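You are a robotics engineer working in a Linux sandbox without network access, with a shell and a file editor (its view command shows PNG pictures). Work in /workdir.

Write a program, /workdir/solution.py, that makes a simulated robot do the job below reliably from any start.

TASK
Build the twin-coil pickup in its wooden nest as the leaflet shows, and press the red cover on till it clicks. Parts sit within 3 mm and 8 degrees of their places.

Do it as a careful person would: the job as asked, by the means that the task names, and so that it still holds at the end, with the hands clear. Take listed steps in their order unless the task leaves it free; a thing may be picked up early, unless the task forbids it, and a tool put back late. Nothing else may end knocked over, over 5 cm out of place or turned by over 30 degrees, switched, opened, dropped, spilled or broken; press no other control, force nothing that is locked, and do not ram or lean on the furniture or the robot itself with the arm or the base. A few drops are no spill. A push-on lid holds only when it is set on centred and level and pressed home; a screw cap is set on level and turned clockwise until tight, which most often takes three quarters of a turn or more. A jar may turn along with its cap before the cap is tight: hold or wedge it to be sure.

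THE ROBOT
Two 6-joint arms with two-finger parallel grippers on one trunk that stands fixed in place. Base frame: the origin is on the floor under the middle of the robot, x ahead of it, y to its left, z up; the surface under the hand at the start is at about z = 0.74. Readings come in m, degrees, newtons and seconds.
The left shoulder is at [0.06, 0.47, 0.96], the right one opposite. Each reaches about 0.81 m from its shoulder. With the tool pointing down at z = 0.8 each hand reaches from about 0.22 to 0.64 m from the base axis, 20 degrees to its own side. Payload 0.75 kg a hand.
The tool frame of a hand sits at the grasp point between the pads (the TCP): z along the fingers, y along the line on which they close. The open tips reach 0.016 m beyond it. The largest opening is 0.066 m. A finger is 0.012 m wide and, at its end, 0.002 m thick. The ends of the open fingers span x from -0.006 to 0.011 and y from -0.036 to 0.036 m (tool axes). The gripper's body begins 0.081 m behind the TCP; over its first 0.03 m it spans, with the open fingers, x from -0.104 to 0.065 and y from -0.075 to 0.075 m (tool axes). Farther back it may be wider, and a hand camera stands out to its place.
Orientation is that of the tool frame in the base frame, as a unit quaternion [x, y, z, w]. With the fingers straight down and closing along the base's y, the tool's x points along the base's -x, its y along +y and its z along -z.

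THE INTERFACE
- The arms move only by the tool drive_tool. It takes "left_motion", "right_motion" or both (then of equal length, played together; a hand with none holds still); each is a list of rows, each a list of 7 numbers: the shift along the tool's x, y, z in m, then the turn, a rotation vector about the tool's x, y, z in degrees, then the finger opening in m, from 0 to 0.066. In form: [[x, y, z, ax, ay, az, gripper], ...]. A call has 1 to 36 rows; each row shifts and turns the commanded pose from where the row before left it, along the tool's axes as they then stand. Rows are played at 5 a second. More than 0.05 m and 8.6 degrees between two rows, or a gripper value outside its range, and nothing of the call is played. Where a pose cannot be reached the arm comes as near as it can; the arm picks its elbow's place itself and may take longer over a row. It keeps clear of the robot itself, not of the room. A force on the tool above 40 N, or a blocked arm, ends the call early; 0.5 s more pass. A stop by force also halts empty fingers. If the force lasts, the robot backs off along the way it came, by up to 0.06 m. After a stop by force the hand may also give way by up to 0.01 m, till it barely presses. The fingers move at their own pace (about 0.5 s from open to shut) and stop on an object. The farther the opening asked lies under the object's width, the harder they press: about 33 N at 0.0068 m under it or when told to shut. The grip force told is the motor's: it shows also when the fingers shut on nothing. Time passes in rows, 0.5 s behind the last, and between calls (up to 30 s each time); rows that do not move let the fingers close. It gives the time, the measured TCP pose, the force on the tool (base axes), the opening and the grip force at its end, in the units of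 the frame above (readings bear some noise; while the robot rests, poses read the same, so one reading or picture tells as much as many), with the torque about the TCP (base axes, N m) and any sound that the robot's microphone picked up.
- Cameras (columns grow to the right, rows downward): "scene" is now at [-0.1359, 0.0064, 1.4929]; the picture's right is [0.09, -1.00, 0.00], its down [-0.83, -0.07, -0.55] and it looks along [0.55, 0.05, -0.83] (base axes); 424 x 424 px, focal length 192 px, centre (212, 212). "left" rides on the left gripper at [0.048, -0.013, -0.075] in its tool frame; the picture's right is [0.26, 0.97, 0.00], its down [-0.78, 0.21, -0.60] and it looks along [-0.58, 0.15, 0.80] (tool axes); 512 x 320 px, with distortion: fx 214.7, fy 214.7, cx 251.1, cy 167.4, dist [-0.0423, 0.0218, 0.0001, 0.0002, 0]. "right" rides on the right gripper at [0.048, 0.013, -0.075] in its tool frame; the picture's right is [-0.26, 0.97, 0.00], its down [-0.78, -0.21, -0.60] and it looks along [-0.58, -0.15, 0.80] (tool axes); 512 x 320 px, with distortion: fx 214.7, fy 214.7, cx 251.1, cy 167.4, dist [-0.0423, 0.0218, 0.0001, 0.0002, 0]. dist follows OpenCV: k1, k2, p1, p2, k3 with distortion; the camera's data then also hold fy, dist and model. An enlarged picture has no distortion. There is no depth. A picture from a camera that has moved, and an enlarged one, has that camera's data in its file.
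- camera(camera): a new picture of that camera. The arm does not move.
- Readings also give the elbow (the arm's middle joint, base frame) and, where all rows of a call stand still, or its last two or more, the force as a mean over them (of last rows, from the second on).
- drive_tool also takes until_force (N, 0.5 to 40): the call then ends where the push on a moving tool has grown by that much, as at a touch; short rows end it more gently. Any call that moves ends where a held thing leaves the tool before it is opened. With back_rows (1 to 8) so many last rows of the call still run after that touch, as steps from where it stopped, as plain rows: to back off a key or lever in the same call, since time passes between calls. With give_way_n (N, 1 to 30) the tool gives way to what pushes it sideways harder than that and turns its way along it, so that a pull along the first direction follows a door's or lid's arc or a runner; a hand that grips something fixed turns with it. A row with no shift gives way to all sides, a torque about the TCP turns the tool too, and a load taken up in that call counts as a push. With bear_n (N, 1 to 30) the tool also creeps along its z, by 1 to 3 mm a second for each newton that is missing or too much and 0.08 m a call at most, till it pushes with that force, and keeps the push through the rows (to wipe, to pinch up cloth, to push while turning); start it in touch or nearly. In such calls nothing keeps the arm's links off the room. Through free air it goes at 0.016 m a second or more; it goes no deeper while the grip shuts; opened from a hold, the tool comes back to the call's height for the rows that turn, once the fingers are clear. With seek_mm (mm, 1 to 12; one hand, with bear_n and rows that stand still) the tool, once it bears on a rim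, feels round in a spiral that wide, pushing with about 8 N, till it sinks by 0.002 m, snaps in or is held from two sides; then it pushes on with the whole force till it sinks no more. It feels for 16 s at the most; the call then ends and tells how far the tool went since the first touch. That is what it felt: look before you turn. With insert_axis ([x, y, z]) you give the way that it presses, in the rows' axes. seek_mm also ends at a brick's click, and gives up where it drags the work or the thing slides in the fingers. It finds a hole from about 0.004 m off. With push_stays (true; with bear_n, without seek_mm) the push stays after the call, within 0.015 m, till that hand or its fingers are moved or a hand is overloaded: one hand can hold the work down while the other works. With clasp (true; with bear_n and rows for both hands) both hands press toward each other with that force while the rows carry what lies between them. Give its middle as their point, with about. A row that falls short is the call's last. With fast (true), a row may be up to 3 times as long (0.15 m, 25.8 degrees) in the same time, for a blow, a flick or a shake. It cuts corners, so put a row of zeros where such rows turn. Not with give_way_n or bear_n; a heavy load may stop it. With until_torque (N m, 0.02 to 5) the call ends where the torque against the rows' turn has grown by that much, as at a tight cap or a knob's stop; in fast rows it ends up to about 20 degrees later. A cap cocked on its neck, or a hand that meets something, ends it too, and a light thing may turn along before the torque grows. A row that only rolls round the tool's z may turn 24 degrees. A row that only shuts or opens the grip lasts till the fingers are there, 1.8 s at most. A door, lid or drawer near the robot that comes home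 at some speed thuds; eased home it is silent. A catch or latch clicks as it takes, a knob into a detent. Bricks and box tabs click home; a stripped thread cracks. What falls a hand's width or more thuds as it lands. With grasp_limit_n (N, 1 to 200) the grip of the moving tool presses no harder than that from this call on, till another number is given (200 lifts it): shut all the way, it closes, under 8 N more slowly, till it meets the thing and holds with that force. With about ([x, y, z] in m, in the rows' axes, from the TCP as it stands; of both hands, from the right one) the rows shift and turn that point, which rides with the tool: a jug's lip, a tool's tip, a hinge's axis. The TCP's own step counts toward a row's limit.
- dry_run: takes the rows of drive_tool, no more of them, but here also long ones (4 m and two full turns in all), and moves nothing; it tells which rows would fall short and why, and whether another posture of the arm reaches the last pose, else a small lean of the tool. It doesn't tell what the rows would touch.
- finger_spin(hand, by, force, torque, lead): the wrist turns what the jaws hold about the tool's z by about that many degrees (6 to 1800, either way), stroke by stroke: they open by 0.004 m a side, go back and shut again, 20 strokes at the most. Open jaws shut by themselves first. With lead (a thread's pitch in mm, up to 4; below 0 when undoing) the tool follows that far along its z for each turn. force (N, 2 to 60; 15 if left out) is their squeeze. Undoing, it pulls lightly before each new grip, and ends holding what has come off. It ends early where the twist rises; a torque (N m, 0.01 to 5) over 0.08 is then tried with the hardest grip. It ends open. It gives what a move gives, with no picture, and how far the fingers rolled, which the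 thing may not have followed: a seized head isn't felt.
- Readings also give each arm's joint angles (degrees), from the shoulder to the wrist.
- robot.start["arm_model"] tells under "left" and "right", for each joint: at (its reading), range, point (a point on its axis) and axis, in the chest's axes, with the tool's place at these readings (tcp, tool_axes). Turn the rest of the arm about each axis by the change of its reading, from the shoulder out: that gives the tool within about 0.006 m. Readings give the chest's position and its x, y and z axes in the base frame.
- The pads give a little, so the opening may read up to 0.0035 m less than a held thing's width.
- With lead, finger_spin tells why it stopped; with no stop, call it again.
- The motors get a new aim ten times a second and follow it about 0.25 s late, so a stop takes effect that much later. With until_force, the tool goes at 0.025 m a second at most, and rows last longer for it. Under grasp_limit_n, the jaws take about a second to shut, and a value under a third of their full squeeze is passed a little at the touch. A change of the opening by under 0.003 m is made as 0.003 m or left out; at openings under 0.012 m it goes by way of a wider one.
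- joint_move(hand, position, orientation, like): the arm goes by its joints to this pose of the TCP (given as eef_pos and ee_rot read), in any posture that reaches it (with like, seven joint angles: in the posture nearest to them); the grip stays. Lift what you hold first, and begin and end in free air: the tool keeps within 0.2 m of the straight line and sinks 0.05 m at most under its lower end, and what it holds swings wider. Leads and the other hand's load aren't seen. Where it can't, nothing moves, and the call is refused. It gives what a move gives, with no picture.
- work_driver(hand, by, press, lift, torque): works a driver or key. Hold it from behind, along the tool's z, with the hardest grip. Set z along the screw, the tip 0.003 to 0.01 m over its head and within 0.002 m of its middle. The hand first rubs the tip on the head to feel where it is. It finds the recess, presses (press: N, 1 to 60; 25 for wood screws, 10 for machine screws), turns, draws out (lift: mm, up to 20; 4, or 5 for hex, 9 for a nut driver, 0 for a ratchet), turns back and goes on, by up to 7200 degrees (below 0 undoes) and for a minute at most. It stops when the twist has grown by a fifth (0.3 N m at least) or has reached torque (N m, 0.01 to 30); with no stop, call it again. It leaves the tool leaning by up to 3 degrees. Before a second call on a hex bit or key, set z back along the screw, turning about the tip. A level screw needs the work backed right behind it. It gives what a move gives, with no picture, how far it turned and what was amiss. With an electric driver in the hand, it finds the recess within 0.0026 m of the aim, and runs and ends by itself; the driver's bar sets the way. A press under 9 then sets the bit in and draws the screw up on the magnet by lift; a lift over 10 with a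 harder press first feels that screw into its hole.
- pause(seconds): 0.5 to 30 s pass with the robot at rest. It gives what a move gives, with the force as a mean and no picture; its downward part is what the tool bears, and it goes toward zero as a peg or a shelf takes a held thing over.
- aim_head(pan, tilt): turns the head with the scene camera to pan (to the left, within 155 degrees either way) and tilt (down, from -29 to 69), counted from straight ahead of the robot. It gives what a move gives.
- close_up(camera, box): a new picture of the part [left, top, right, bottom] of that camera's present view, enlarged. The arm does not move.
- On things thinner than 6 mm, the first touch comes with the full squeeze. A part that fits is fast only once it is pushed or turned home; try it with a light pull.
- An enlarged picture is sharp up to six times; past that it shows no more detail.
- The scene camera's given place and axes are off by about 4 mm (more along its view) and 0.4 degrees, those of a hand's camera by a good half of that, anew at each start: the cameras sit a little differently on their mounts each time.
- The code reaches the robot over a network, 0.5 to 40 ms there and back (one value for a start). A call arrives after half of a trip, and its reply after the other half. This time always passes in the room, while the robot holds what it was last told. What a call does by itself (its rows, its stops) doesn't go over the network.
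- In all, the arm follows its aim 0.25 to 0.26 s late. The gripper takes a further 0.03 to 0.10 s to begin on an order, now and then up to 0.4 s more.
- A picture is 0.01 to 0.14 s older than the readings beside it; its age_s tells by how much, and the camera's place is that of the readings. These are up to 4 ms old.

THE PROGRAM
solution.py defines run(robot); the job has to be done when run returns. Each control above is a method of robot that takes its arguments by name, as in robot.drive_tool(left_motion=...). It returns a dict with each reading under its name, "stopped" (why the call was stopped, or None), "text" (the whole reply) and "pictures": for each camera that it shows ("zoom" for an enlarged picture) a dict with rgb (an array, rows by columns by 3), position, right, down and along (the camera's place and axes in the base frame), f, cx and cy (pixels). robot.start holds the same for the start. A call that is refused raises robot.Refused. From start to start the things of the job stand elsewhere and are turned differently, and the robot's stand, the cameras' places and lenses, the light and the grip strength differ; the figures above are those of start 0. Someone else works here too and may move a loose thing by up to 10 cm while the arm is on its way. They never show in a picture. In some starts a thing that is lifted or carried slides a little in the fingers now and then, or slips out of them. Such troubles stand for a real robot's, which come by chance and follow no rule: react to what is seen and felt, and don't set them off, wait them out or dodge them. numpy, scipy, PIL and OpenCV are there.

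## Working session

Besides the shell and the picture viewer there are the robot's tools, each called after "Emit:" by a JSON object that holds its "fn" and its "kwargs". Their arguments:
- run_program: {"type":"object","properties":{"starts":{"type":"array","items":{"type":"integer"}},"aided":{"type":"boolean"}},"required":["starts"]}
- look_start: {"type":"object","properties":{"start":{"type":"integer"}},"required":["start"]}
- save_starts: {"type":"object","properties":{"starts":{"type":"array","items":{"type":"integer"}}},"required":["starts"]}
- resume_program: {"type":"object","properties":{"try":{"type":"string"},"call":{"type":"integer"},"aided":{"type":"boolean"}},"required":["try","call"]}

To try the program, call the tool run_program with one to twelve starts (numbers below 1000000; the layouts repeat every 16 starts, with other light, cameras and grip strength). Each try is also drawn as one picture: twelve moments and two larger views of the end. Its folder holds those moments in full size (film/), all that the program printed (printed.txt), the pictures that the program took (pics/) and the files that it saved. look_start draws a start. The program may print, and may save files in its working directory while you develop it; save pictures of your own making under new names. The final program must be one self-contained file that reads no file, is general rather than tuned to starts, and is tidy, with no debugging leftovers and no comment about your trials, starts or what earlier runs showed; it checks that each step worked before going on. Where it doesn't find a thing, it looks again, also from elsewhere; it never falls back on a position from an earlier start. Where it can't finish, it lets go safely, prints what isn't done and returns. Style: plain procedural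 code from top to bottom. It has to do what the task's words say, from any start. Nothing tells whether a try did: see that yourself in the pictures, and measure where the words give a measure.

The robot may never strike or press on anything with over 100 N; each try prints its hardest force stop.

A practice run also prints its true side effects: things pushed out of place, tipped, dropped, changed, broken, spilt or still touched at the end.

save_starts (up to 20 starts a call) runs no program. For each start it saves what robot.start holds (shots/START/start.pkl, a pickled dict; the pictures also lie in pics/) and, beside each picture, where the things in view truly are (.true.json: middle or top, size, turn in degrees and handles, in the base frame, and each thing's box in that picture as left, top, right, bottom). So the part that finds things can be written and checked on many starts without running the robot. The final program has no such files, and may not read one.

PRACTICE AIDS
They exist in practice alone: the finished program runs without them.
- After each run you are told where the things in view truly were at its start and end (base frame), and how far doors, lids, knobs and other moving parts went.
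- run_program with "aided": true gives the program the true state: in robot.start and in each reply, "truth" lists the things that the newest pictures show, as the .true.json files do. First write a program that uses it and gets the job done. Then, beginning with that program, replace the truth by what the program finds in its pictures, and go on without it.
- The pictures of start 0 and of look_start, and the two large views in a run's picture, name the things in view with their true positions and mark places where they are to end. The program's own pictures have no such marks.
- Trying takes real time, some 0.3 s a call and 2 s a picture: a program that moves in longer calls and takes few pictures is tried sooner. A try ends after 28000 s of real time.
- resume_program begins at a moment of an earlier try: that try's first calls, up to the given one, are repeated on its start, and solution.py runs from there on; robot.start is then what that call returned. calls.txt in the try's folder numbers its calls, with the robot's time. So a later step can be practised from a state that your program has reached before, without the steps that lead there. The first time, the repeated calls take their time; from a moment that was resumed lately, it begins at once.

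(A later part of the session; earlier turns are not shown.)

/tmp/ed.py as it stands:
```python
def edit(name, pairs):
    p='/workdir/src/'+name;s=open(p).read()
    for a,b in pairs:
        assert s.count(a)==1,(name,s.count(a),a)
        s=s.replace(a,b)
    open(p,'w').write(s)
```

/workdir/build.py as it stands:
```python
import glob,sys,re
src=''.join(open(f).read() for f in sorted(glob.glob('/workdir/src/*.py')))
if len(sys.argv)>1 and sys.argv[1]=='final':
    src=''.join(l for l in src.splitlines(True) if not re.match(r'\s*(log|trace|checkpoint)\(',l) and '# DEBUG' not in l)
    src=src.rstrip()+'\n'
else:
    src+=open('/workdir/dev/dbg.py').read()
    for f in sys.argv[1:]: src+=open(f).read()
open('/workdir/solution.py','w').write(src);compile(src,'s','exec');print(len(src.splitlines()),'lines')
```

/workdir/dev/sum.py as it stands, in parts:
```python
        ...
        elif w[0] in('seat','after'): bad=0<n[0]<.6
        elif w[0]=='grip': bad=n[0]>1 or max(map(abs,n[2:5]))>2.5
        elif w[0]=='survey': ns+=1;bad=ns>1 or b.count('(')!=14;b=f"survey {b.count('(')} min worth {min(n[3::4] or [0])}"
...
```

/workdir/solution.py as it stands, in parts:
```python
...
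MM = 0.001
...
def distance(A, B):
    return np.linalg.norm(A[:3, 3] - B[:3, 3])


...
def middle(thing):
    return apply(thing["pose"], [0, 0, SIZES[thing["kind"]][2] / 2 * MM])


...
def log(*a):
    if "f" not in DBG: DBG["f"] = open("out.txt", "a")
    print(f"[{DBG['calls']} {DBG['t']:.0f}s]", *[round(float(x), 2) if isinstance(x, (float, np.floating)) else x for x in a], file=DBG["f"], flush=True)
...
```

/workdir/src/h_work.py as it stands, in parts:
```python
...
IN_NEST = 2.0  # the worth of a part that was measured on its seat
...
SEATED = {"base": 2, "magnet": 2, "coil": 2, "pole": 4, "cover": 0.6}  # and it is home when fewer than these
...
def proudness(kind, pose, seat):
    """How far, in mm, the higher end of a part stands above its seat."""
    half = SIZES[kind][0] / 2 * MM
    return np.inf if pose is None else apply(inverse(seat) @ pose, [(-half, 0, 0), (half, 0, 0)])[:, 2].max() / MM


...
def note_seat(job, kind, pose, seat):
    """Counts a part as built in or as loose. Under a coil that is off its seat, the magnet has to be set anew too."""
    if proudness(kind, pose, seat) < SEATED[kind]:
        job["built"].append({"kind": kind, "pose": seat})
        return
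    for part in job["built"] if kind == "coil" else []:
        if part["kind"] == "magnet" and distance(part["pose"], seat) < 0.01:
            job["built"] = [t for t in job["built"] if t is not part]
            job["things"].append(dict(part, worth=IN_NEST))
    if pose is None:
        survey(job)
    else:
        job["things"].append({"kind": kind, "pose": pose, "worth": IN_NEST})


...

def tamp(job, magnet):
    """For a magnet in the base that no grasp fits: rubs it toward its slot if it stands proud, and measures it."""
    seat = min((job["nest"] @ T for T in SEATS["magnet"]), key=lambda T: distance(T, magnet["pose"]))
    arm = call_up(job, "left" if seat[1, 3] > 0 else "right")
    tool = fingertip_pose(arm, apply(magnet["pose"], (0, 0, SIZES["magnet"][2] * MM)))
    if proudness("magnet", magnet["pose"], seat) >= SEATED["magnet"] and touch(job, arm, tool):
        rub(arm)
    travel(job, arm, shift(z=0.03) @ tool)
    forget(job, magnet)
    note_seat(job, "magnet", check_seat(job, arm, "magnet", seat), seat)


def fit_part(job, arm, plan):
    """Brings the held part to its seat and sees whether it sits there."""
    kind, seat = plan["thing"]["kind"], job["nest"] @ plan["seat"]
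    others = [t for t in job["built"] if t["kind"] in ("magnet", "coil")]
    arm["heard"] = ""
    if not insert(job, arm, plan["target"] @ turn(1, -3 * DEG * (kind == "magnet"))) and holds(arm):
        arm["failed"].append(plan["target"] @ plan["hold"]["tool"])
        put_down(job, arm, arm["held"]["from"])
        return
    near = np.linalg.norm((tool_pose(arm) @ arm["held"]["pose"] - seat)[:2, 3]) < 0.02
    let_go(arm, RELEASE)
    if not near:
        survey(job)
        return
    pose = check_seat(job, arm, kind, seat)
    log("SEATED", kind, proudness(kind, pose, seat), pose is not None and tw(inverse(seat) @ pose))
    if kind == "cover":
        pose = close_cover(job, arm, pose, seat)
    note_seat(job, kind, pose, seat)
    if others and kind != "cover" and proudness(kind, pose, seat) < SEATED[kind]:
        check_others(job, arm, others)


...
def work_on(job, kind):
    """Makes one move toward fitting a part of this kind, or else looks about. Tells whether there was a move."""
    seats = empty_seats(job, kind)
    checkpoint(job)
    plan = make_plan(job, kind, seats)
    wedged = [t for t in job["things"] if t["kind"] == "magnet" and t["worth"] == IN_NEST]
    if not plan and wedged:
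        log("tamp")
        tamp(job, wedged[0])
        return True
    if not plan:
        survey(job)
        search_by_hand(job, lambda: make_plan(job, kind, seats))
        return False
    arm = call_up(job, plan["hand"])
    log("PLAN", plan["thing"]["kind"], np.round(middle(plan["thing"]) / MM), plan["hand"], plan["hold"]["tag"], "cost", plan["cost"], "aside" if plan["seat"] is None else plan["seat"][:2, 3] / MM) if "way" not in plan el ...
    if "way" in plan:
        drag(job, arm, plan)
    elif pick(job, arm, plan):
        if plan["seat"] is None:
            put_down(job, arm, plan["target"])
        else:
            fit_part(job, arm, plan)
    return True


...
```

```bash
cd /workdir; grep -v "step\|CHECK\|dropped\|by hand\|survey\|seat base" runs/045_start1009/out.txt | sed 's/  */ /g' | cut -c1-130 | head -70; sed -n 1,178p src/d_fit.py
```

```text
[230 0s] tamp
[240 442s] after magnet 0.98 [-0. 0.69 0.28 -0.06 -0.28 0.68]
[242 444s] after magnet 0.94 [-1.74 0.3 -0.39 -0.13 3.07 0.87]
[242 444s] tamp
[249 454s] REPLY drive_tool stopped in row 9 (right hand): the force on the tool passed its limit at 40 N (the readings are from a
[252 458s] after magnet 0.91 [ 0. -0.53 2.58 8.18 0.44 -0.04]
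[254 460s] after magnet 0.93 [-0.23 0.2 -1.8 -0.03 1.28 0.27]
[254 460s] PLAN coil [ 446. -163. 747.] right [22. 0. 0. 25. 0. 0.] cost 0.19 [ 0. -11.6]
[256 466s] check coil 0.92 [-0.97 -0.42 -0.12 0. -0.03 0.27]
[263 473s] grip 0.09 width 21.5 [-0.15 -0.12 -0.09] [-0.56 -0.35 0.04 -0.68 0.8 0.14]
[265 479s] held 0.97 [-0.15 -0.01 0.15 0.24 0.44 0.11]
[272 485s] insert coil 0 short 6.28 stop 5.55 width 21.5
[277 489s] after coil 0.91 [-0.09 0.24 3.95 0.8 0.07 0.52]
[279 491s] after coil 0.93 [ 0.06 1.43 3.38 4.4 -1.02 0.54]
[279 491s] SEATED coil 4.68 [ 0. 1.3 4.14 4.79 -0.62 0.59]
[279 491s] tamp
[283 502s] after magnet 0.76 [ 0.38 -1.83 -2.22 1.34 0.11 0.55]
[285 504s] after magnet 0.53 [-1.12 -4.31 1.59 0.4 -2.77 0.49]
[285 504s] tamp
[293 522s] after magnet 0.68 [ 1.23 -4.11 3.83 1.25 -0.45 0. ]
[295 524s] tamp
[302 541s] after magnet 0.71 [ 0.83 -3.27 2.7 0.59 -0.18 0.01]
[304 543s] after magnet 0.61 [ 2.29 -3.97 5.51 0.76 3.39 0.8 ]
[304 543s] tamp
[311 560s] after magnet 0.72 [-0.42 -1.09 -4.18 -0.7 -0.32 -0.09]
[313 561s] after magnet 0.55 [ 3.52 -4.5 1.85 0.54 0.52 -0.46]
[313 561s] tamp
[322 581s] after magnet 0.7 [ 0.61 -1.2 -1.31 -0.63 0.19 0.03]
[324 582s] after magnet 0.5 [-2.19 -3.33 0.36 0.51 1.62 0.69]
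[324 582s] tamp
[331 599s] after magnet 0.68 [-0.96 -0.9 -1.85 0.4 0.24 -0.06]
[333 601s] after magnet 0.55 [ 5.11 -3.37 -0.45 0.12 3.3 0.88]
[333 601s] tamp
[342 620s] after magnet 0.71 [ 1.25 -1.76 3.4 1.37 -0.62 -0.09]
[344 622s] tamp
[351 639s] after magnet 0.65 [ 1.03 -1.82 3.63 1.38 -0.65 -0.09]
[353 640s] after magnet 0.56 [ 1. -4.99 2.04 0.28 -2.83 -0.08]
[353 640s] tamp
[363 660s] after magnet 0.67 [ 1.01 -1.69 3.09 1.57 -0.79 -0.19]
[365 662s] after magnet 0.51 [ 3.59 -3.26 1.09 0.19 0.36 0.58]
[365 662s] tamp
[373 680s] after magnet 0.54 [-1.03 -4.37 2.13 0.41 0.63 -0.34]
[375 682s] after magnet 0.55 [-0.97 -5.28 -0.75 0.54 4.16 0.35]
[375 682s] tamp
[383 700s] after magnet 0.52 [-2.02 -4.2 1.53 0.57 -0.18 -0.83]


# ---------------------------------------------------------------- fitting shapes to pictures
# A view is a picture with the pose of its camera. A group is a list of (shape, pose) that move as one.

def project(view, points):
    """Pixel columns and rows of points, and their depth."""
    p = apply(inverse(view["pose"]), points)
    depth = np.maximum(p[..., 2:], 1e-4)
    return view["f"] * p[..., :2] / depth + view["centre"], depth[..., 0]


def box_planes(form, pose):
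    """The boxes of a shape as sets of six planes; inside is where all of them are negative."""
    planes = np.zeros((len(form["boxes"]), 6, 4))
    planes[:, :3, :3], planes[:, 3:, :3] = np.eye(3), -np.eye(3)
    planes[:, :3, 3], planes[:, 3:, 3] = -form["boxes"][:, 1], form["boxes"][:, 0]
    return planes @ inverse(pose)


def crossing(points, eye, solids, grow=0.0):
    """How far along the way from each point to the eye the last solid is left; 0 for a clear way."""
    level = np.einsum("spk,nk->nsp", solids[..., :3], points) + solids[..., 3] - grow
    slope = np.einsum("spk,nk->nsp", solids[..., :3], eye - points) + 1e-12
    t = -level / slope
    enter = np.where(slope < 0, t, 0).max(axis=2, initial=0)
    leave = np.where(slope > 0, t, 1).min(axis=2, initial=1)
    return np.where(enter < leave, leave, 0).max(axis=1, initial=0)


def hidden(points, eye, solids, grow):
    """Which points lie behind one of the solids, each grown by so much."""
    return crossing(points, eye, solids, grow) > 0


def planes_of(solids):
    return np.vstack([np.zeros((0, 6, 4))] + [box_planes(form, at) for form, at in solids])


def ground(points, solids, grow=0.0):
    """How high above the table the solids stand at these points."""
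    foot = points * [1, 1, 0] + [0, 0, TABLE]
    return crossing(foot, foot + [0, 0, 1], planes_of(solids), grow)


def visible_edges(view, group, pose, screens=()):
    """Points and tangents, in the group's frame, of the edges that the view should show."""
    eye = view["pose"][:3, 3]
    edges, solids = [], []
    for form, at in group:
        local_eye = apply(inverse(pose @ at), eye)
        own = [form["edges"]]
        for x, y, foot, top, radius in form["rods"] / MM:
            toward = local_eye[:2] / MM - [x, y]
            spread = np.arccos(min(1, radius / np.linalg.norm(toward)))
            if spread > 1:
                for a in np.arctan2(toward[1], toward[0]) + np.array([-spread, spread]):
                    u, v = x + radius * np.cos(a), y + radius * np.sin(a)
                    own.append(line((u, v, foot), (u, v, top), unit(local_eye), 8))
        own = np.vstack(own)
        own = own[np.sum(own[:, 6:] * unit(local_eye - own[:, :3]), axis=1) > 0.1]
        edges.append(np.hstack([apply(at, own[:, :3]), own[:, 3:6] @ at[:3, :3].T]))
        solids.append(box_planes(form, pose @ at))
    edges = np.vstack(edges)
    uv, depth = project(view, apply(pose, edges[:, :3]))
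    height, width = view["rgb"].shape[:2]
    edges = edges[(depth > 0.02) & (uv > 3).all(axis=1) & (uv < [width - 4, height - 4]).all(axis=1)]
    edges = edges[~hidden(apply(pose, edges[:, :3]), eye, view["fingers"], 0.5 * MM)]
    edges = edges[~hidden(apply(pose, edges[:, :3]), eye, planes_of(screens), np.tile([1.35, 1.35, -0.15], 2) * MM)]
    return edges[~hidden(apply(pose, edges[:, :3]), eye, np.vstack(solids), -0.15 * MM)]


def edge_pixels(view, edges, pose):
    """Where the edges fall in the picture, and their normals there."""
    uv = project(view, apply(pose, edges[:, :3]))[0]
    along = unit(project(view, apply(pose, edges[:, :3] + 1e-4 * edges[:, 3:]))[0] - uv)
    return uv, along[:, ::-1] * [1, -1]


def sample(image, uv):
    uv = uv.astype(np.float32)
    return cv2.remap(image, uv[..., 0], uv[..., 1], cv2.INTER_LINEAR, borderMode=cv2.BORDER_REPLICATE)


def match_edges(view, uv, normal, reach):
    """For each edge point, the offset along its normal to the likeliest step in colour, and its clearness."""
    span = int(2 * reach) + 3
    offsets = np.arange(-span, span + 1.0)
    across = uv[:, None] + offsets[:, None] * normal[:, None]
    along = (normal[:, ::-1] * [-1, 1])[:, None]
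    profile = sum(sample(view["colour"], across + k * along) for k in (-1.5, -0.5, 0.5, 1.5)) / 4
    step = np.linalg.norm(profile[:, 2:] - profile[:, :-2], axis=2) / 2
    before, here, after = step[:, :-2], step[:, 1:-1], step[:, 2:]
    where = offsets[2:-2] + np.clip((after - before) / (2 * np.maximum(2 * here - before - after, 1e-6)), -0.5, 0.5)
    contrast = here / (profile[:, 2:-2, 0] + 30)
    clear = np.where((here >= before) & (here > after), contrast ** 2 / (contrast ** 2 + 0.025 ** 2), 0)
    best = np.argmax(clear * (0.3 + contrast) * np.exp(-0.5 * (where / reach) ** 2), axis=1)
    rows = np.arange(len(uv))
    return where[rows, best], clear[rows, best]


def fit(view, group, pose, spread, start=None, screens=(), reach=5.0):
    """Moves the group onto the picture's edges.

    It is held to pose by spread (standard deviations of shift and turn, in its own axes). Returns the
    fitted pose, the share of its edge points that were found, and what the picture tells of each axis.
    """
    prior = np.diag(1 / np.square(spread))
    T = pose if start is None else start
    for k, scale in enumerate(np.geomspace(reach, 1.2, 7)):
        if k in (0, 3):
            edges = visible_edges(view, group, T, screens)
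            if len(edges) < 6:
                return T, 0.0, np.zeros((6, 6))
        uv, normal = edge_pixels(view, edges, T)
        offset, clear = match_edges(view, uv, normal, scale)
        to_camera = inverse(view["pose"]) @ T
        p = apply(to_camera, edges[:, :3])
        pull = np.c_[normal, -np.sum(normal * p[:, :2], axis=1) / p[:, 2]] * view["f"] / p[:, 2:] @ to_camera[:3, :3]
        J = np.hstack([pull, np.cross(edges[:, :3], pull)])
        away, delta = to_twist(inverse(pose) @ T), np.zeros(6)
        for _ in range(4):
            weight = clear / (1 + ((offset - J @ delta) / (0.8 * scale)) ** 2) ** 2 / scale
            information = J.T @ (weight[:, None] * J)
            delta = np.linalg.solve(information + prior, J.T @ (weight * offset) - prior @ away)
        T = T @ to_pose(delta)
    return T, np.mean(clear * (np.abs(offset - J @ delta) < 1.2)), information


def best_fit(fits):
    return max(fits, key=lambda f: f[1])


def edge_maps(view, blur):
    """For eight directions, how surely an edge with that normal runs near each pixel."""
    smooth = cv2.GaussianBlur(view["colour"], (0, 0), 0.8)
    gy, gx = np.gradient(smooth, axis=(0, 1))
    xx, xy, yy = (gx * gx).sum(2), (gx * gy).sum(2), (gy * gy).sum(2)
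    power = (xx + yy) / (smooth[..., 0] + 30) ** 2
    clear = power / (power + 0.03 ** 2)
    twice = np.arctan2(2 * xy, xx - yy)
    kernel = np.ones((2 * blur + 1,) * 2, np.uint8)
    maps = [clear * np.maximum(np.cos(twice - k * np.pi / 4), 0) ** 3 for k in range(8)]
    return np.array([cv2.GaussianBlur(cv2.dilate(m.astype(np.float32), kernel), (0, 0), 1 + blur / 2) for m in maps])


def search(view, group, pose, radius, yaws=(0.0,), screens=(), keep=3):
    """The best few poses, slid and turned in the group's own plane, to start a fit from."""
    edges = visible_edges(view, group, pose, screens)
    if len(edges) < 6:
        return [pose]
    edges = edges[::1 + len(edges) // 250]
    pixel = np.median(project(view, apply(pose, edges[:, :3]))[1]) / view["f"]
    pitch = max(2.5 * pixel, radius / 14)
    blur = round(pitch / pixel / 2)
    if blur not in view["maps"]:
        view["maps"][blur] = edge_maps(view, blur)
    maps = view["maps"][blur]
    steps = np.arange(-int(radius / pitch) - 1, int(radius / pitch) + 2) * pitch
    slides = np.stack(np.meshgrid(steps, steps, [0.0], indexing="ij"), axis=-1)
    scores = []
    for yaw in yaws:
        T = pose @ turn(2, yaw)
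        normal = edge_pixels(view, edges, T)[1]
        way = np.round(np.arctan2(normal[:, 1], normal[:, 0]) / (np.pi / 8)).astype(int) % 8
        uv = np.round(project(view, apply(T, edges[:, :3]) + slides @ pose[:3, :3].T)[0]).astype(int)
        inside = np.clip(uv, 0, np.array(maps.shape[:0:-1]) - 1)
        scores.append((maps[way, inside[..., 1], inside[..., 0]] * (inside == uv).all(axis=-1)).mean(axis=-1))
    scores = np.array(scores)
    peaks = np.argwhere(scores == ndimage.maximum_filter(scores, 3))
    peaks = sorted(peaks, key=lambda p: -scores[tuple(p)])[:keep]
    return [pose @ shift(steps[i], steps[j]) @ turn(2, yaws[k]) for k, i, j in peaks]


def locate(view, group, pose, spread, radius, yaws=(0.0,), screens=()):
    """The best fit within radius of pose."""
    starts = [pose] + search(view, group, pose, radius, yaws, screens)
    return best_fit([fit(view, group, pose, spread, start, screens) for start in starts])
```

```bash
cd /workdir && python3 - <<'EOF'
exec(open('/tmp/ed.py').read())
s=open('/workdir/src/h_work.py').read()
a=s.index('def tamp(');b=s.index('def fit_part(')
edit('h_work.py', [
(s[a:b],''),
('''    wedged = [t for t in job["things"] if t["kind"] == "magnet" and t["worth"] == IN_NEST]
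    if not plan and wedged:
        log("tamp")
        tamp(job, wedged[0])
        return True
''',''),
('''    """Counts a part as built in or as loose. Under a coil that is off its seat, the magnet has to be set anew too."""
    if proudness(kind, pose, seat) < SEATED[kind]:
        job["built"].append({"kind": kind, "pose": seat})
        return
    for part in job["built"] if kind == "coil" else []:
        if part["kind"] == "magnet" and distance(part["pose"], seat) < 0.01:
            job["built"] = [t for t in job["built"] if t is not part]
            job["things"].append(dict(part, worth=IN_NEST))
    if pose is None:
''','''    """Counts a measured part as built in or as loose; one that was not seen is looked for."""
    if proudness(kind, pose, seat) < SEATED[kind]:
        job["built"].append({"kind": kind, "pose": seat})
    elif pose is None:
'''),
('''    log("PLAN", plan["thing"]["kind"], np.round(middle(plan["thing"]) / MM), plan["hand"], plan["hold"]["tag"], "cost", plan["cost"], "aside" if plan["seat"] is None else plan["seat"][:2, 3] / MM) if "way" not in plan else 0
''','''    log("PLAN", plan["thing"]["kind"], np.round(middle(plan["thing"]) / MM), plan["hand"], plan["hold"]["tag"], "cost", plan["cost"], "aside" if plan["seat"] is None else plan["seat"][:2, 3] / MM) if "way" not in plan else log("DRAGPLAN")
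'''),
])
s=open('/workdir/dev/sum.py').read()
s=s.replace("        elif w[0]=='grip'","        elif w[0]=='other': bad=n[0]<.72\n        elif w[0]=='grip'")
open('/workdir/dev/sum.py','w').write(s)
EOF
python3 build.py final && python3 dev/lint.py; python3 build.py; grep -c tamp solution.py
```

```text
1704 lines
unused top ['run']
UNDEFINED run {'error', 'refusal'}
[] []
1781 lines
0
```

Emit:
{"fn": "run_program", "kwargs": {"starts": [216,217,218,219], "aided": false}}

```text
start 216: the program ran to its end; ended at 763 s after 464 calls; force stops 0; side effects: none; picture: runs/046_start216/film.png
truly, at the start (base frame, m): green pickup base middle [0.328, -0.153, 0.752], turned -53.0 degrees; grey bar magnet middle [0.257, 0.064, 0.744], turned 104.0 degrees; wound coil middle [0.533, -0.144, 0.747], turned -77.0 degrees; grey bar magnet middle [0.357, -0.013, 0.744], turned -115.0 degrees; wound coil middle [0.588, 0.115, 0.747], turned 88.0 degrees; steel pole piece middle [0.333, 0.056, 0.75], turned 129.0 degrees; steel pole piece middle [0.474, 0.252, 0.75], turned -17.0 degrees; steel pole piece middle [0.334, 0.085, 0.75], turned 33.0 degrees; steel pole piece middle [0.506, 0.253, 0.75], turned 77.0 degrees; steel pole piece middle [0.354, 0.241, 0.75], turned 99.0 degrees; steel pole piece middle [0.486, -0.05, 0.75], turned 146.0 degrees; red pickup cover middle [0.538, -0.017, 0.754], turned -92.0 degrees; silver knurled nut middle [0.385, 0.305, 0.744], turned -90.0 degrees; silver knurled nut middle [0.325, 0.305, 0.744], turned -90.0 degrees; silver knurled nut middle [0.445, 0.305, 0.744], turned -90.0 degrees; red tape gun middle [0.439, -0.328, 0.769], turned 5.0 degrees
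truly, at the end (base frame, m): green pickup base middle [0.431, -0.004, 0.766], turned 90.0 degrees; wound coil middle [0.442, -0.005, 0.771], turned -90.0 degrees; grey bar magnet middle [0.42, -0.004, 0.76], turned -90.0 degrees; wound coil middle [0.419, -0.004, 0.771], turned 90.0 degrees; steel pole piece middle [0.419, -0.013, 0.774], turned 45.0 degrees; steel pole piece middle [0.442, 0.024, 0.774], turned -127.0 degrees; steel pole piece middle [0.419, -0.032, 0.774], turned -45.0 degrees; steel pole piece middle [0.419, 0.006, 0.774], turned 75.0 degrees; steel pole piece middle [0.419, 0.025, 0.774], turned -173.0 degrees; steel pole piece middle [0.442, 0.005, 0.774], turned 106.0 degrees; steel pole piece middle [0.442, -0.033, 0.774], turned 135.0 degrees; steel pole piece middle [0.442, -0.014, 0.774], turned 95.0 degrees; red pickup cover middle [0.431, -0.004, 0.77], turned -90.0 degrees; tapered control panel middle [0.32, 0.45, 0.751], turned -90.0 degrees; brown carton left bottom flap middle [0.328, -0.515, 0.748], turned to 0.0 degrees (shut 90.0, open 0.0); brown carton front bottom flap middle [0.324, -0.545, 0.742], turned to 0.0 degrees (shut 90.0, open 0.0)
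truly, parts that move: brown carton left bottom flap turns from 90 (shut) to 0 (open) degrees: 0 at the start, 0 to 0 on the way, 0 at the end; brown carton front bottom flap turns from 90 (shut) to 0 (open) degrees: 0 at the start, 0 to 0 on the way, 0 at the end; brown carton left wall turns from 90 (shut) to 0 (open) degrees: 2 at the start, 2 to 2 on the way, 2 at the end
The pickup is built and its cover is pressed home.

start 217: the program ran to its end; ended at 732 s after 477 calls; force stops 0; side effects: none; picture: runs/046_start217/film.png
truly, at the start (base frame, m): green pickup base middle [0.291, 0.175, 0.752], turned -72.0 degrees; grey bar magnet middle [0.351, 0.022, 0.744], turned 89.0 degrees; wound coil middle [0.566, -0.131, 0.747], turned -51.0 degrees; grey bar magnet middle [0.294, -0.132, 0.744], turned -14.0 degrees; wound coil middle [0.428, -0.057, 0.747], turned -5.0 degrees; steel pole piece middle [0.294, -0.109, 0.745], turned 166.0 degrees; steel pole piece middle [0.545, 0.326, 0.75], turned -73.0 degrees; steel pole piece middle [0.307, -0.068, 0.75], turned 29.0 degrees; steel pole piece middle [0.374, 0.306, 0.75], turned 99.0 degrees; steel pole piece middle [0.465, 0.278, 0.75], turned -56.0 degrees; steel pole piece middle [0.55, 0.053, 0.75], turned 17.0 degrees; steel pole piece middle [0.33, 0.024, 0.75], turned -101.0 degrees; steel pole piece middle [0.523, -0.019, 0.75], turned -70.0 degrees; red pickup cover middle [0.577, 0.147, 0.754], turned -120.0 degrees; silver knurled nut middle [0.385, 0.355, 0.744], turned -90.0 degrees; silver knurled nut middle [0.325, 0.355, 0.744], turned -90.0 degrees
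truly, at the end (base frame, m): green pickup base middle [0.43, 0.044, 0.766], turned 90.0 degrees; grey bar magnet middle [0.443, 0.044, 0.76], turned 90.0 degrees; wound coil middle [0.442, 0.045, 0.771], turned -90.0 degrees; wound coil middle [0.419, 0.045, 0.771], turned 90.0 degrees; steel pole piece middle [0.442, 0.016, 0.774], turned -1.0 degrees; steel pole piece middle [0.419, 0.073, 0.774], turned -75.0 degrees; steel pole piece middle [0.418, 0.016, 0.774], turned -93.0 degrees; steel pole piece middle [0.441, 0.054, 0.774], turned -44.0 degrees; steel pole piece middle [0.419, 0.054, 0.774], turned -53.0 degrees; steel pole piece middle [0.442, 0.073, 0.774], turned -16.0 degrees; steel pole piece middle [0.441, 0.035, 0.774], turned -79.0 degrees; steel pole piece middle [0.418, 0.035, 0.774], turned -86.0 degrees; red pickup cover middle [0.43, 0.044, 0.77], turned -90.0 degrees; tapered control panel middle [0.32, 0.5, 0.751], turned -90.0 degrees; brown carton left bottom flap middle [0.328, -0.465, 0.748], turned to 0.0 degrees (shut 90.0, open 0.0); brown carton front bottom flap middle [0.324, -0.495, 0.742], turned to 0.0 degrees (shut 90.0, open 0.0)
truly, parts that move: brown carton left bottom flap turns from 90 (shut) to 0 (open) degrees: 0 at the start, 0 to 0 on the way, 0 at the end; brown carton front bottom flap turns from 90 (shut) to 0 (open) degrees: 0 at the start, 0 to 0 on the way, 0 at the end
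The pickup is built and its cover is pressed home.

start 218: the program ran to its end; ended at 722 s after 480 calls; force stops 0; side effects: none; picture: runs/046_start218/film.png
truly, at the start (base frame, m): green pickup base middle [0.342, 0.074, 0.761], turned -78.0 degrees; grey bar magnet middle [0.328, -0.04, 0.744], turned 119.0 degrees; wound coil middle [0.547, 0.061, 0.747], turned 171.0 degrees; grey bar magnet middle [0.465, -0.066, 0.744], turned 94.0 degrees; wound coil middle [0.517, -0.086, 0.747], turned -75.0 degrees; steel pole piece middle [0.341, 0.185, 0.75], turned -5.0 degrees; steel pole piece middle [0.575, 0.136, 0.75], turned -66.0 degrees; steel pole piece middle [0.589, -0.025, 0.75], turned 174.0 degrees; steel pole piece middle [0.51, 0.164, 0.75], turned -173.0 degrees; steel pole piece middle [0.396, -0.018, 0.75], turned -149.0 degrees; steel pole piece middle [0.265, 0.256, 0.75], turned -56.0 degrees; steel pole piece middle [0.469, -0.009, 0.75], turned -98.0 degrees; steel pole piece middle [0.505, 0.126, 0.75], turned 167.0 degrees; red pickup cover middle [0.565, 0.315, 0.754], turned -102.0 degrees; red tape gun middle [0.439, -0.228, 0.769], turned 5.0 degrees; silver knurled nut middle [0.325, 0.405, 0.744], turned -90.0 degrees
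truly, at the end (base frame, m): green pickup base middle [0.431, 0.094, 0.766], turned 90.0 degrees; grey bar magnet middle [0.419, 0.094, 0.76], turned -90.0 degrees; wound coil middle [0.443, 0.095, 0.771], turned 90.0 degrees; grey bar magnet middle [0.443, 0.094, 0.76], turned 90.0 degrees; wound coil middle [0.419, 0.094, 0.771], turned -90.0 degrees; steel pole piece middle [0.419, 0.123, 0.774], turned 12.0 degrees; steel pole piece middle [0.419, 0.104, 0.774], turned -79.0 degrees; steel pole piece middle [0.419, 0.066, 0.774], turned -135.0 degrees; steel pole piece middle [0.419, 0.084, 0.774], turned -165.0 degrees; steel pole piece middle [0.442, 0.104, 0.774], turned -135.0 degrees; steel pole piece middle [0.443, 0.066, 0.774], turned -19.0 degrees; steel pole piece middle [0.443, 0.085, 0.774], turned -113.0 degrees; steel pole piece middle [0.443, 0.123, 0.774], turned 164.0 degrees; red pickup cover middle [0.431, 0.094, 0.77], turned 90.0 degrees; brown carton left bottom flap middle [0.328, -0.415, 0.748], turned to 0.0 degrees (shut 90.0, open 0.0); brown carton front bottom flap middle [0.324, -0.445, 0.742], turned to 0.0 degrees (shut 90.0, open 0.0)
truly, parts that move: brown carton left bottom flap turns from 90 (shut) to 0 (open) degrees: 0 at the start, 0 to 0 on the way, 0 at the end; brown carton front bottom flap turns from 90 (shut) to 0 (open) degrees: 0 at the start, 0 to 0 on the way, 0 at the end; brown carton left top flap turns from 90 (shut) to 0 (open) degrees: 0 at the start, 0 to 0 on the way, 0 at the end
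The pickup is built and its cover is pressed home.

start 219: the program ran to its end; ended at 759 s after 466 calls; force stops 0; side effects: none; picture: runs/046_start219/film.png
truly, at the start (base frame, m): green pickup base middle [0.601, 0.113, 0.752], turned -100.0 degrees; grey bar magnet middle [0.56, -0.254, 0.744], turned 155.0 degrees; wound coil middle [0.369, -0.235, 0.747], turned -65.0 degrees; grey bar magnet middle [0.379, 0.025, 0.744], turned 38.0 degrees; wound coil middle [0.532, -0.16, 0.747], turned 24.0 degrees; steel pole piece middle [0.319, -0.027, 0.75], turned 17.0 degrees; steel pole piece middle [0.306, 0.105, 0.75], turned -70.0 degrees; steel pole piece middle [0.632, -0.212, 0.75], turned -2.0 degrees; steel pole piece middle [0.35, 0.084, 0.75], turned 6.0 degrees; steel pole piece middle [0.378, -0.141, 0.75], turned 67.0 degrees; steel pole piece middle [0.333, -0.123, 0.75], turned 164.0 degrees; steel pole piece middle [0.429, -0.156, 0.75], turned 78.0 degrees; steel pole piece middle [0.394, -0.052, 0.75], turned -163.0 degrees; red pickup cover middle [0.582, -0.016, 0.754], turned -93.0 degrees; silver knurled nut middle [0.375, 0.255, 0.744], turned -90.0 degrees; silver knurled nut middle [0.435, 0.255, 0.744], turned -90.0 degrees
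truly, at the end (base frame, m): green pickup base middle [0.48, -0.054, 0.766], turned -90.0 degrees; wound coil middle [0.469, -0.054, 0.771], turned -90.0 degrees; grey bar magnet middle [0.469, -0.054, 0.76], turned 90.0 degrees; wound coil middle [0.492, -0.054, 0.771], turned 90.0 degrees; steel pole piece middle [0.492, -0.044, 0.774], turned -135.0 degrees; steel pole piece middle [0.492, -0.025, 0.774], turned -144.0 degrees; steel pole piece middle [0.491, -0.064, 0.774], turned -61.0 degrees; steel pole piece middle [0.469, -0.025, 0.774], turned 67.0 degrees; steel pole piece middle [0.469, -0.063, 0.774], turned 78.0 degrees; steel pole piece middle [0.469, -0.044, 0.774], turned 58.0 degrees; steel pole piece middle [0.491, -0.083, 0.774], turned 3.0 degrees; steel pole piece middle [0.469, -0.082, 0.774], turned 122.0 degrees; red pickup cover middle [0.48, -0.054, 0.77], turned -90.0 degrees; tapered control panel middle [0.37, 0.4, 0.751], turned -90.0 degrees; brown carton left bottom flap middle [0.378, -0.565, 0.748], turned to 0.0 degrees (shut 90.0, open 0.0); brown carton front bottom flap middle [0.374, -0.595, 0.742], turned to 0.0 degrees (shut 90.0, open 0.0)
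truly, parts that move: brown carton left bottom flap turns from 90 (shut) to 0 (open) degrees: 0 at the start, 0 to 0 on the way, 0 at the end; brown carton front bottom flap turns from 90 (shut) to 0 (open) degrees: 0 at the start, 0 to 0 on the way, 0 at the end
The pickup is built and its cover is pressed home.
```

```bash
cd /workdir; python3 dev/sum.py 046; grep -h "other" runs/046_*/out.txt | awk '{print $4,$5}' | sort -k1,1 -k2,2n | awk '{a[$1]=a[$1]" "$2} END{for(k in a) print k, a[k]}'
```

```text
== 046_start216 463 759s bas:0 mag:00 coi:010 pol:00000000 cov:01 pre:FT The pickup is built and its cover is pressed home.
   95 PLAN magnet [254. 74. 744.] right [12. 0. 0. 35. 0. -6.] cost 5.83 aside
   134 held 0.82 [-0.32 0.52 -0.89 0.07 -3.11 -0.23]
   215 check pole 0.68 [0.01 -0.35 -0.04 -0. 0.01 -0. ]
   263 check pole 0.63 [-3.99 -1.94 -0.01 -0.01 0. -0. ]
   unfinished 260 PLAN pole [330. 66. 751.] right [9. 0. 0. 25. 0. 0.] cost 0.1 [-9.5 11.6]
   266 check pole 0.75 [3.94 1.32 -0.01 -0.01 0.02 -0. ]
   373 grip -0.24 width 8.1 [2.64 -0.35 0.24] [1.28 -0.39 0.69 -0.17 -0.66 0.11]
== 046_start217 476 728s bas:0 mag:00 coi:00 pol:00000000 cov:0 pre:FT The pickup is built and its cover is pressed home.
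   9 dropped doubtful pole [347.87 41.53 744.71] 0.68
   46 check base 0.4 [9.32 4.36 1.21 3.07 2.27 -0.63]
   51 dropped doubtful pole [347.86 41.53 744.71] 0.66
   51 survey 14 min worth 0.79
   unfinished 43 PLAN base [285. 168. 744.] left [27. -42. 0. 25. 0. 0.] cost 0.12 [0. 0.]
   167 PLAN coil [560. -139. 747.] right [22. 0. 0. 20. 0. 12.] cost 7.8 aside
   322 check pole 0.63 [-0.23 0.28 -0.09 0. 0.01 0. ]
   394 check pole 0.61 [-0.11 1.69 1.1 0.91 -0.01 0. ]
   419 PLAN cover [572. 139. 754.] left [52. 0. 0. 20. 0. -12.] cost 7.12 aside
== 046_start218 479 718s bas:0 mag:00 coi:001 pol:01000101000 cov:0 pre:rrFT The pickup is built and its cover is pressed home.
   299 held 0.9 [-0.52 -0.01 -0.22 -0.37 3.11 -0.07]
   322 held 0.97 [-0.01 0.22 -0.22 0.15 -3.88 -0.02]
   365 check pole 0.69 [0.46 0.24 -0.07 -0. -0.01 -0. ]
   402 held 0.9 [0.12 0.08 -0.29 -0.32 -3.49 -0.14]
== 046_start219 465 756s bas:0 mag:00 coi:00 pol:001000000 cov:0 pre:FFT The pickup is built and its cover is pressed home.
   44 PLAN base [599. 105. 743.] left [4. 42. 12. 30. 30. 0.] cost 8.46 aside
   399 PLAN cover [579. -24. 754.] right [52. 0. 0. 43. -13. 0.] cost 8.61 aside
   420 check cover 0.99 [-0.52 -0.76 -0.63 -0.03 -0.06 -7.31]
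   unfinished 418 PLAN cover [608. -33. 754.] right [52. 0. 0. 40. 0. 0.] cost 1.23 [0. 0.]
magnet  0.94 0.95 0.95 0.96 0.97 0.97 0.99 0.99
coil  0.73 0.79 0.81 0.85 0.86 0.87 0.87 0.87 0.89 0.89 0.9 0.9 0.91 0.91 0.91 0.91 0.91 0.91 0.92 0.92 0.92 0.92 0.93 0.93 0.93 0.93 0.94 0.94 0.94 0.94 0.94 0.94 0.94 0.94 0.94 0.94 0.94 0.94 0.95 0.95 0.95 0.95 0.95 0.95 0.96 0.96 0.96 0.96 0.96 0.96 0.96 0.96 0.96 0.96 0.96 0.97 0.97 0.97 0.97 0.97 0.97 0.97 0.97 0.97 0.98 0.98 0.98 0.99
```

```bash
cd /workdir && python3 build.py final && python3 dev/lint.py && cp solution.py final_047.py && rm -rf src_047 && cp -r src src_047 && grep -n "DEBUG\|log(\|trace(\|checkpoint\|pickle\|open(" solution.py; awk 'length>120' solution.py | wc -l; sed -n '/^def note_seat/,/^def prepare/p' solution.py
```

```text
1704 lines
unused top ['run']
UNDEFINED run {'error', 'refusal'}
[] []
632:    r, g, b = np.moveaxis(np.log(rgb + 4), -1, 0)
0
def note_seat(job, kind, pose, seat):
    """Counts a measured part as built in or as loose; one that was not seen is looked for."""
    if proudness(kind, pose, seat) < SEATED[kind]:
        job["built"].append({"kind": kind, "pose": seat})
    elif pose is None:
        survey(job)
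    else:
        job["things"].append({"kind": kind, "pose": pose, "worth": IN_NEST})


def check_others(job, arm, parts):
    """Looks whether those of these built parts that show have stayed in their seats."""
    view = hand_view(arm, surroundings("cover", job["nest"] @ SEATS["cover"][0], 0.01))
    for part in parts:
        kind, seat, rest = part["kind"], part["pose"], [t for t in job["built"] if t is not part]
        group, screens = [(SHAPES[kind], np.eye(4))], all_solids(dict(job, built=rest))
        shown = len(visible_edges(view, group, seat, screens)) > 50
        if shown and locate(view, group, seat, IN_SEAT, 2 * MM, screens=screens)[1] < 0.5:
            job["built"] = rest
            note_seat(job, kind, check_seat(job, arm, kind, seat), seat)
            return


def fit_part(job, arm, plan):
    """Brings the held part to its seat and sees whether it sits there."""
    kind, seat = plan["thing"]["kind"], job["nest"] @ plan["seat"]
    others = [t for t in job["built"] if t["kind"] in ("magnet", "coil")]
    arm["heard"] = ""
    if not insert(job, arm, plan["target"] @ turn(1, -3 * DEG * (kind == "magnet"))) and holds(arm):
        arm["failed"].append(plan["target"] @ plan["hold"]["tool"])
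        put_down(job, arm, arm["held"]["from"])
        return
    near = np.linalg.norm((tool_pose(arm) @ arm["held"]["pose"] - seat)[:2, 3]) < 0.02
    let_go(arm, RELEASE)
    if not near:
        survey(job)
        return
    pose = check_seat(job, arm, kind, seat)
    if kind == "cover":
        pose = close_cover(job, arm, pose, seat)
    note_seat(job, kind, pose, seat)
    if others and kind != "cover" and proudness(kind, pose, seat) < SEATED[kind]:
        check_others(job, arm, others)


# ---------------------------------------------------------------- the whole job

def empty_seats(job, kind):
    filled = [t["pose"] for t in job["built"] if t["kind"] == kind]
    return [seat for seat in SEATS[kind] if all(distance(job["nest"] @ seat, T) > 3 * MM for T in filled)]


def work_on(job, kind):
    """Makes one move toward fitting a part of this kind, or else looks about. Tells whether there was a move."""
    seats = empty_seats(job, kind)
    plan = make_plan(job, kind, seats)
    if not plan:
        survey(job)
        search_by_hand(job, lambda: make_plan(job, kind, seats))
        return False
    arm = call_up(job, plan["hand"])
    if "way" in plan:
        drag(job, arm, plan)
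    elif pick(job, arm, plan):
        if plan["seat"] is None:
            put_down(job, arm, plan["target"])
        else:
            fit_part(job, arm, plan)
    return True


def prepare(job):
```

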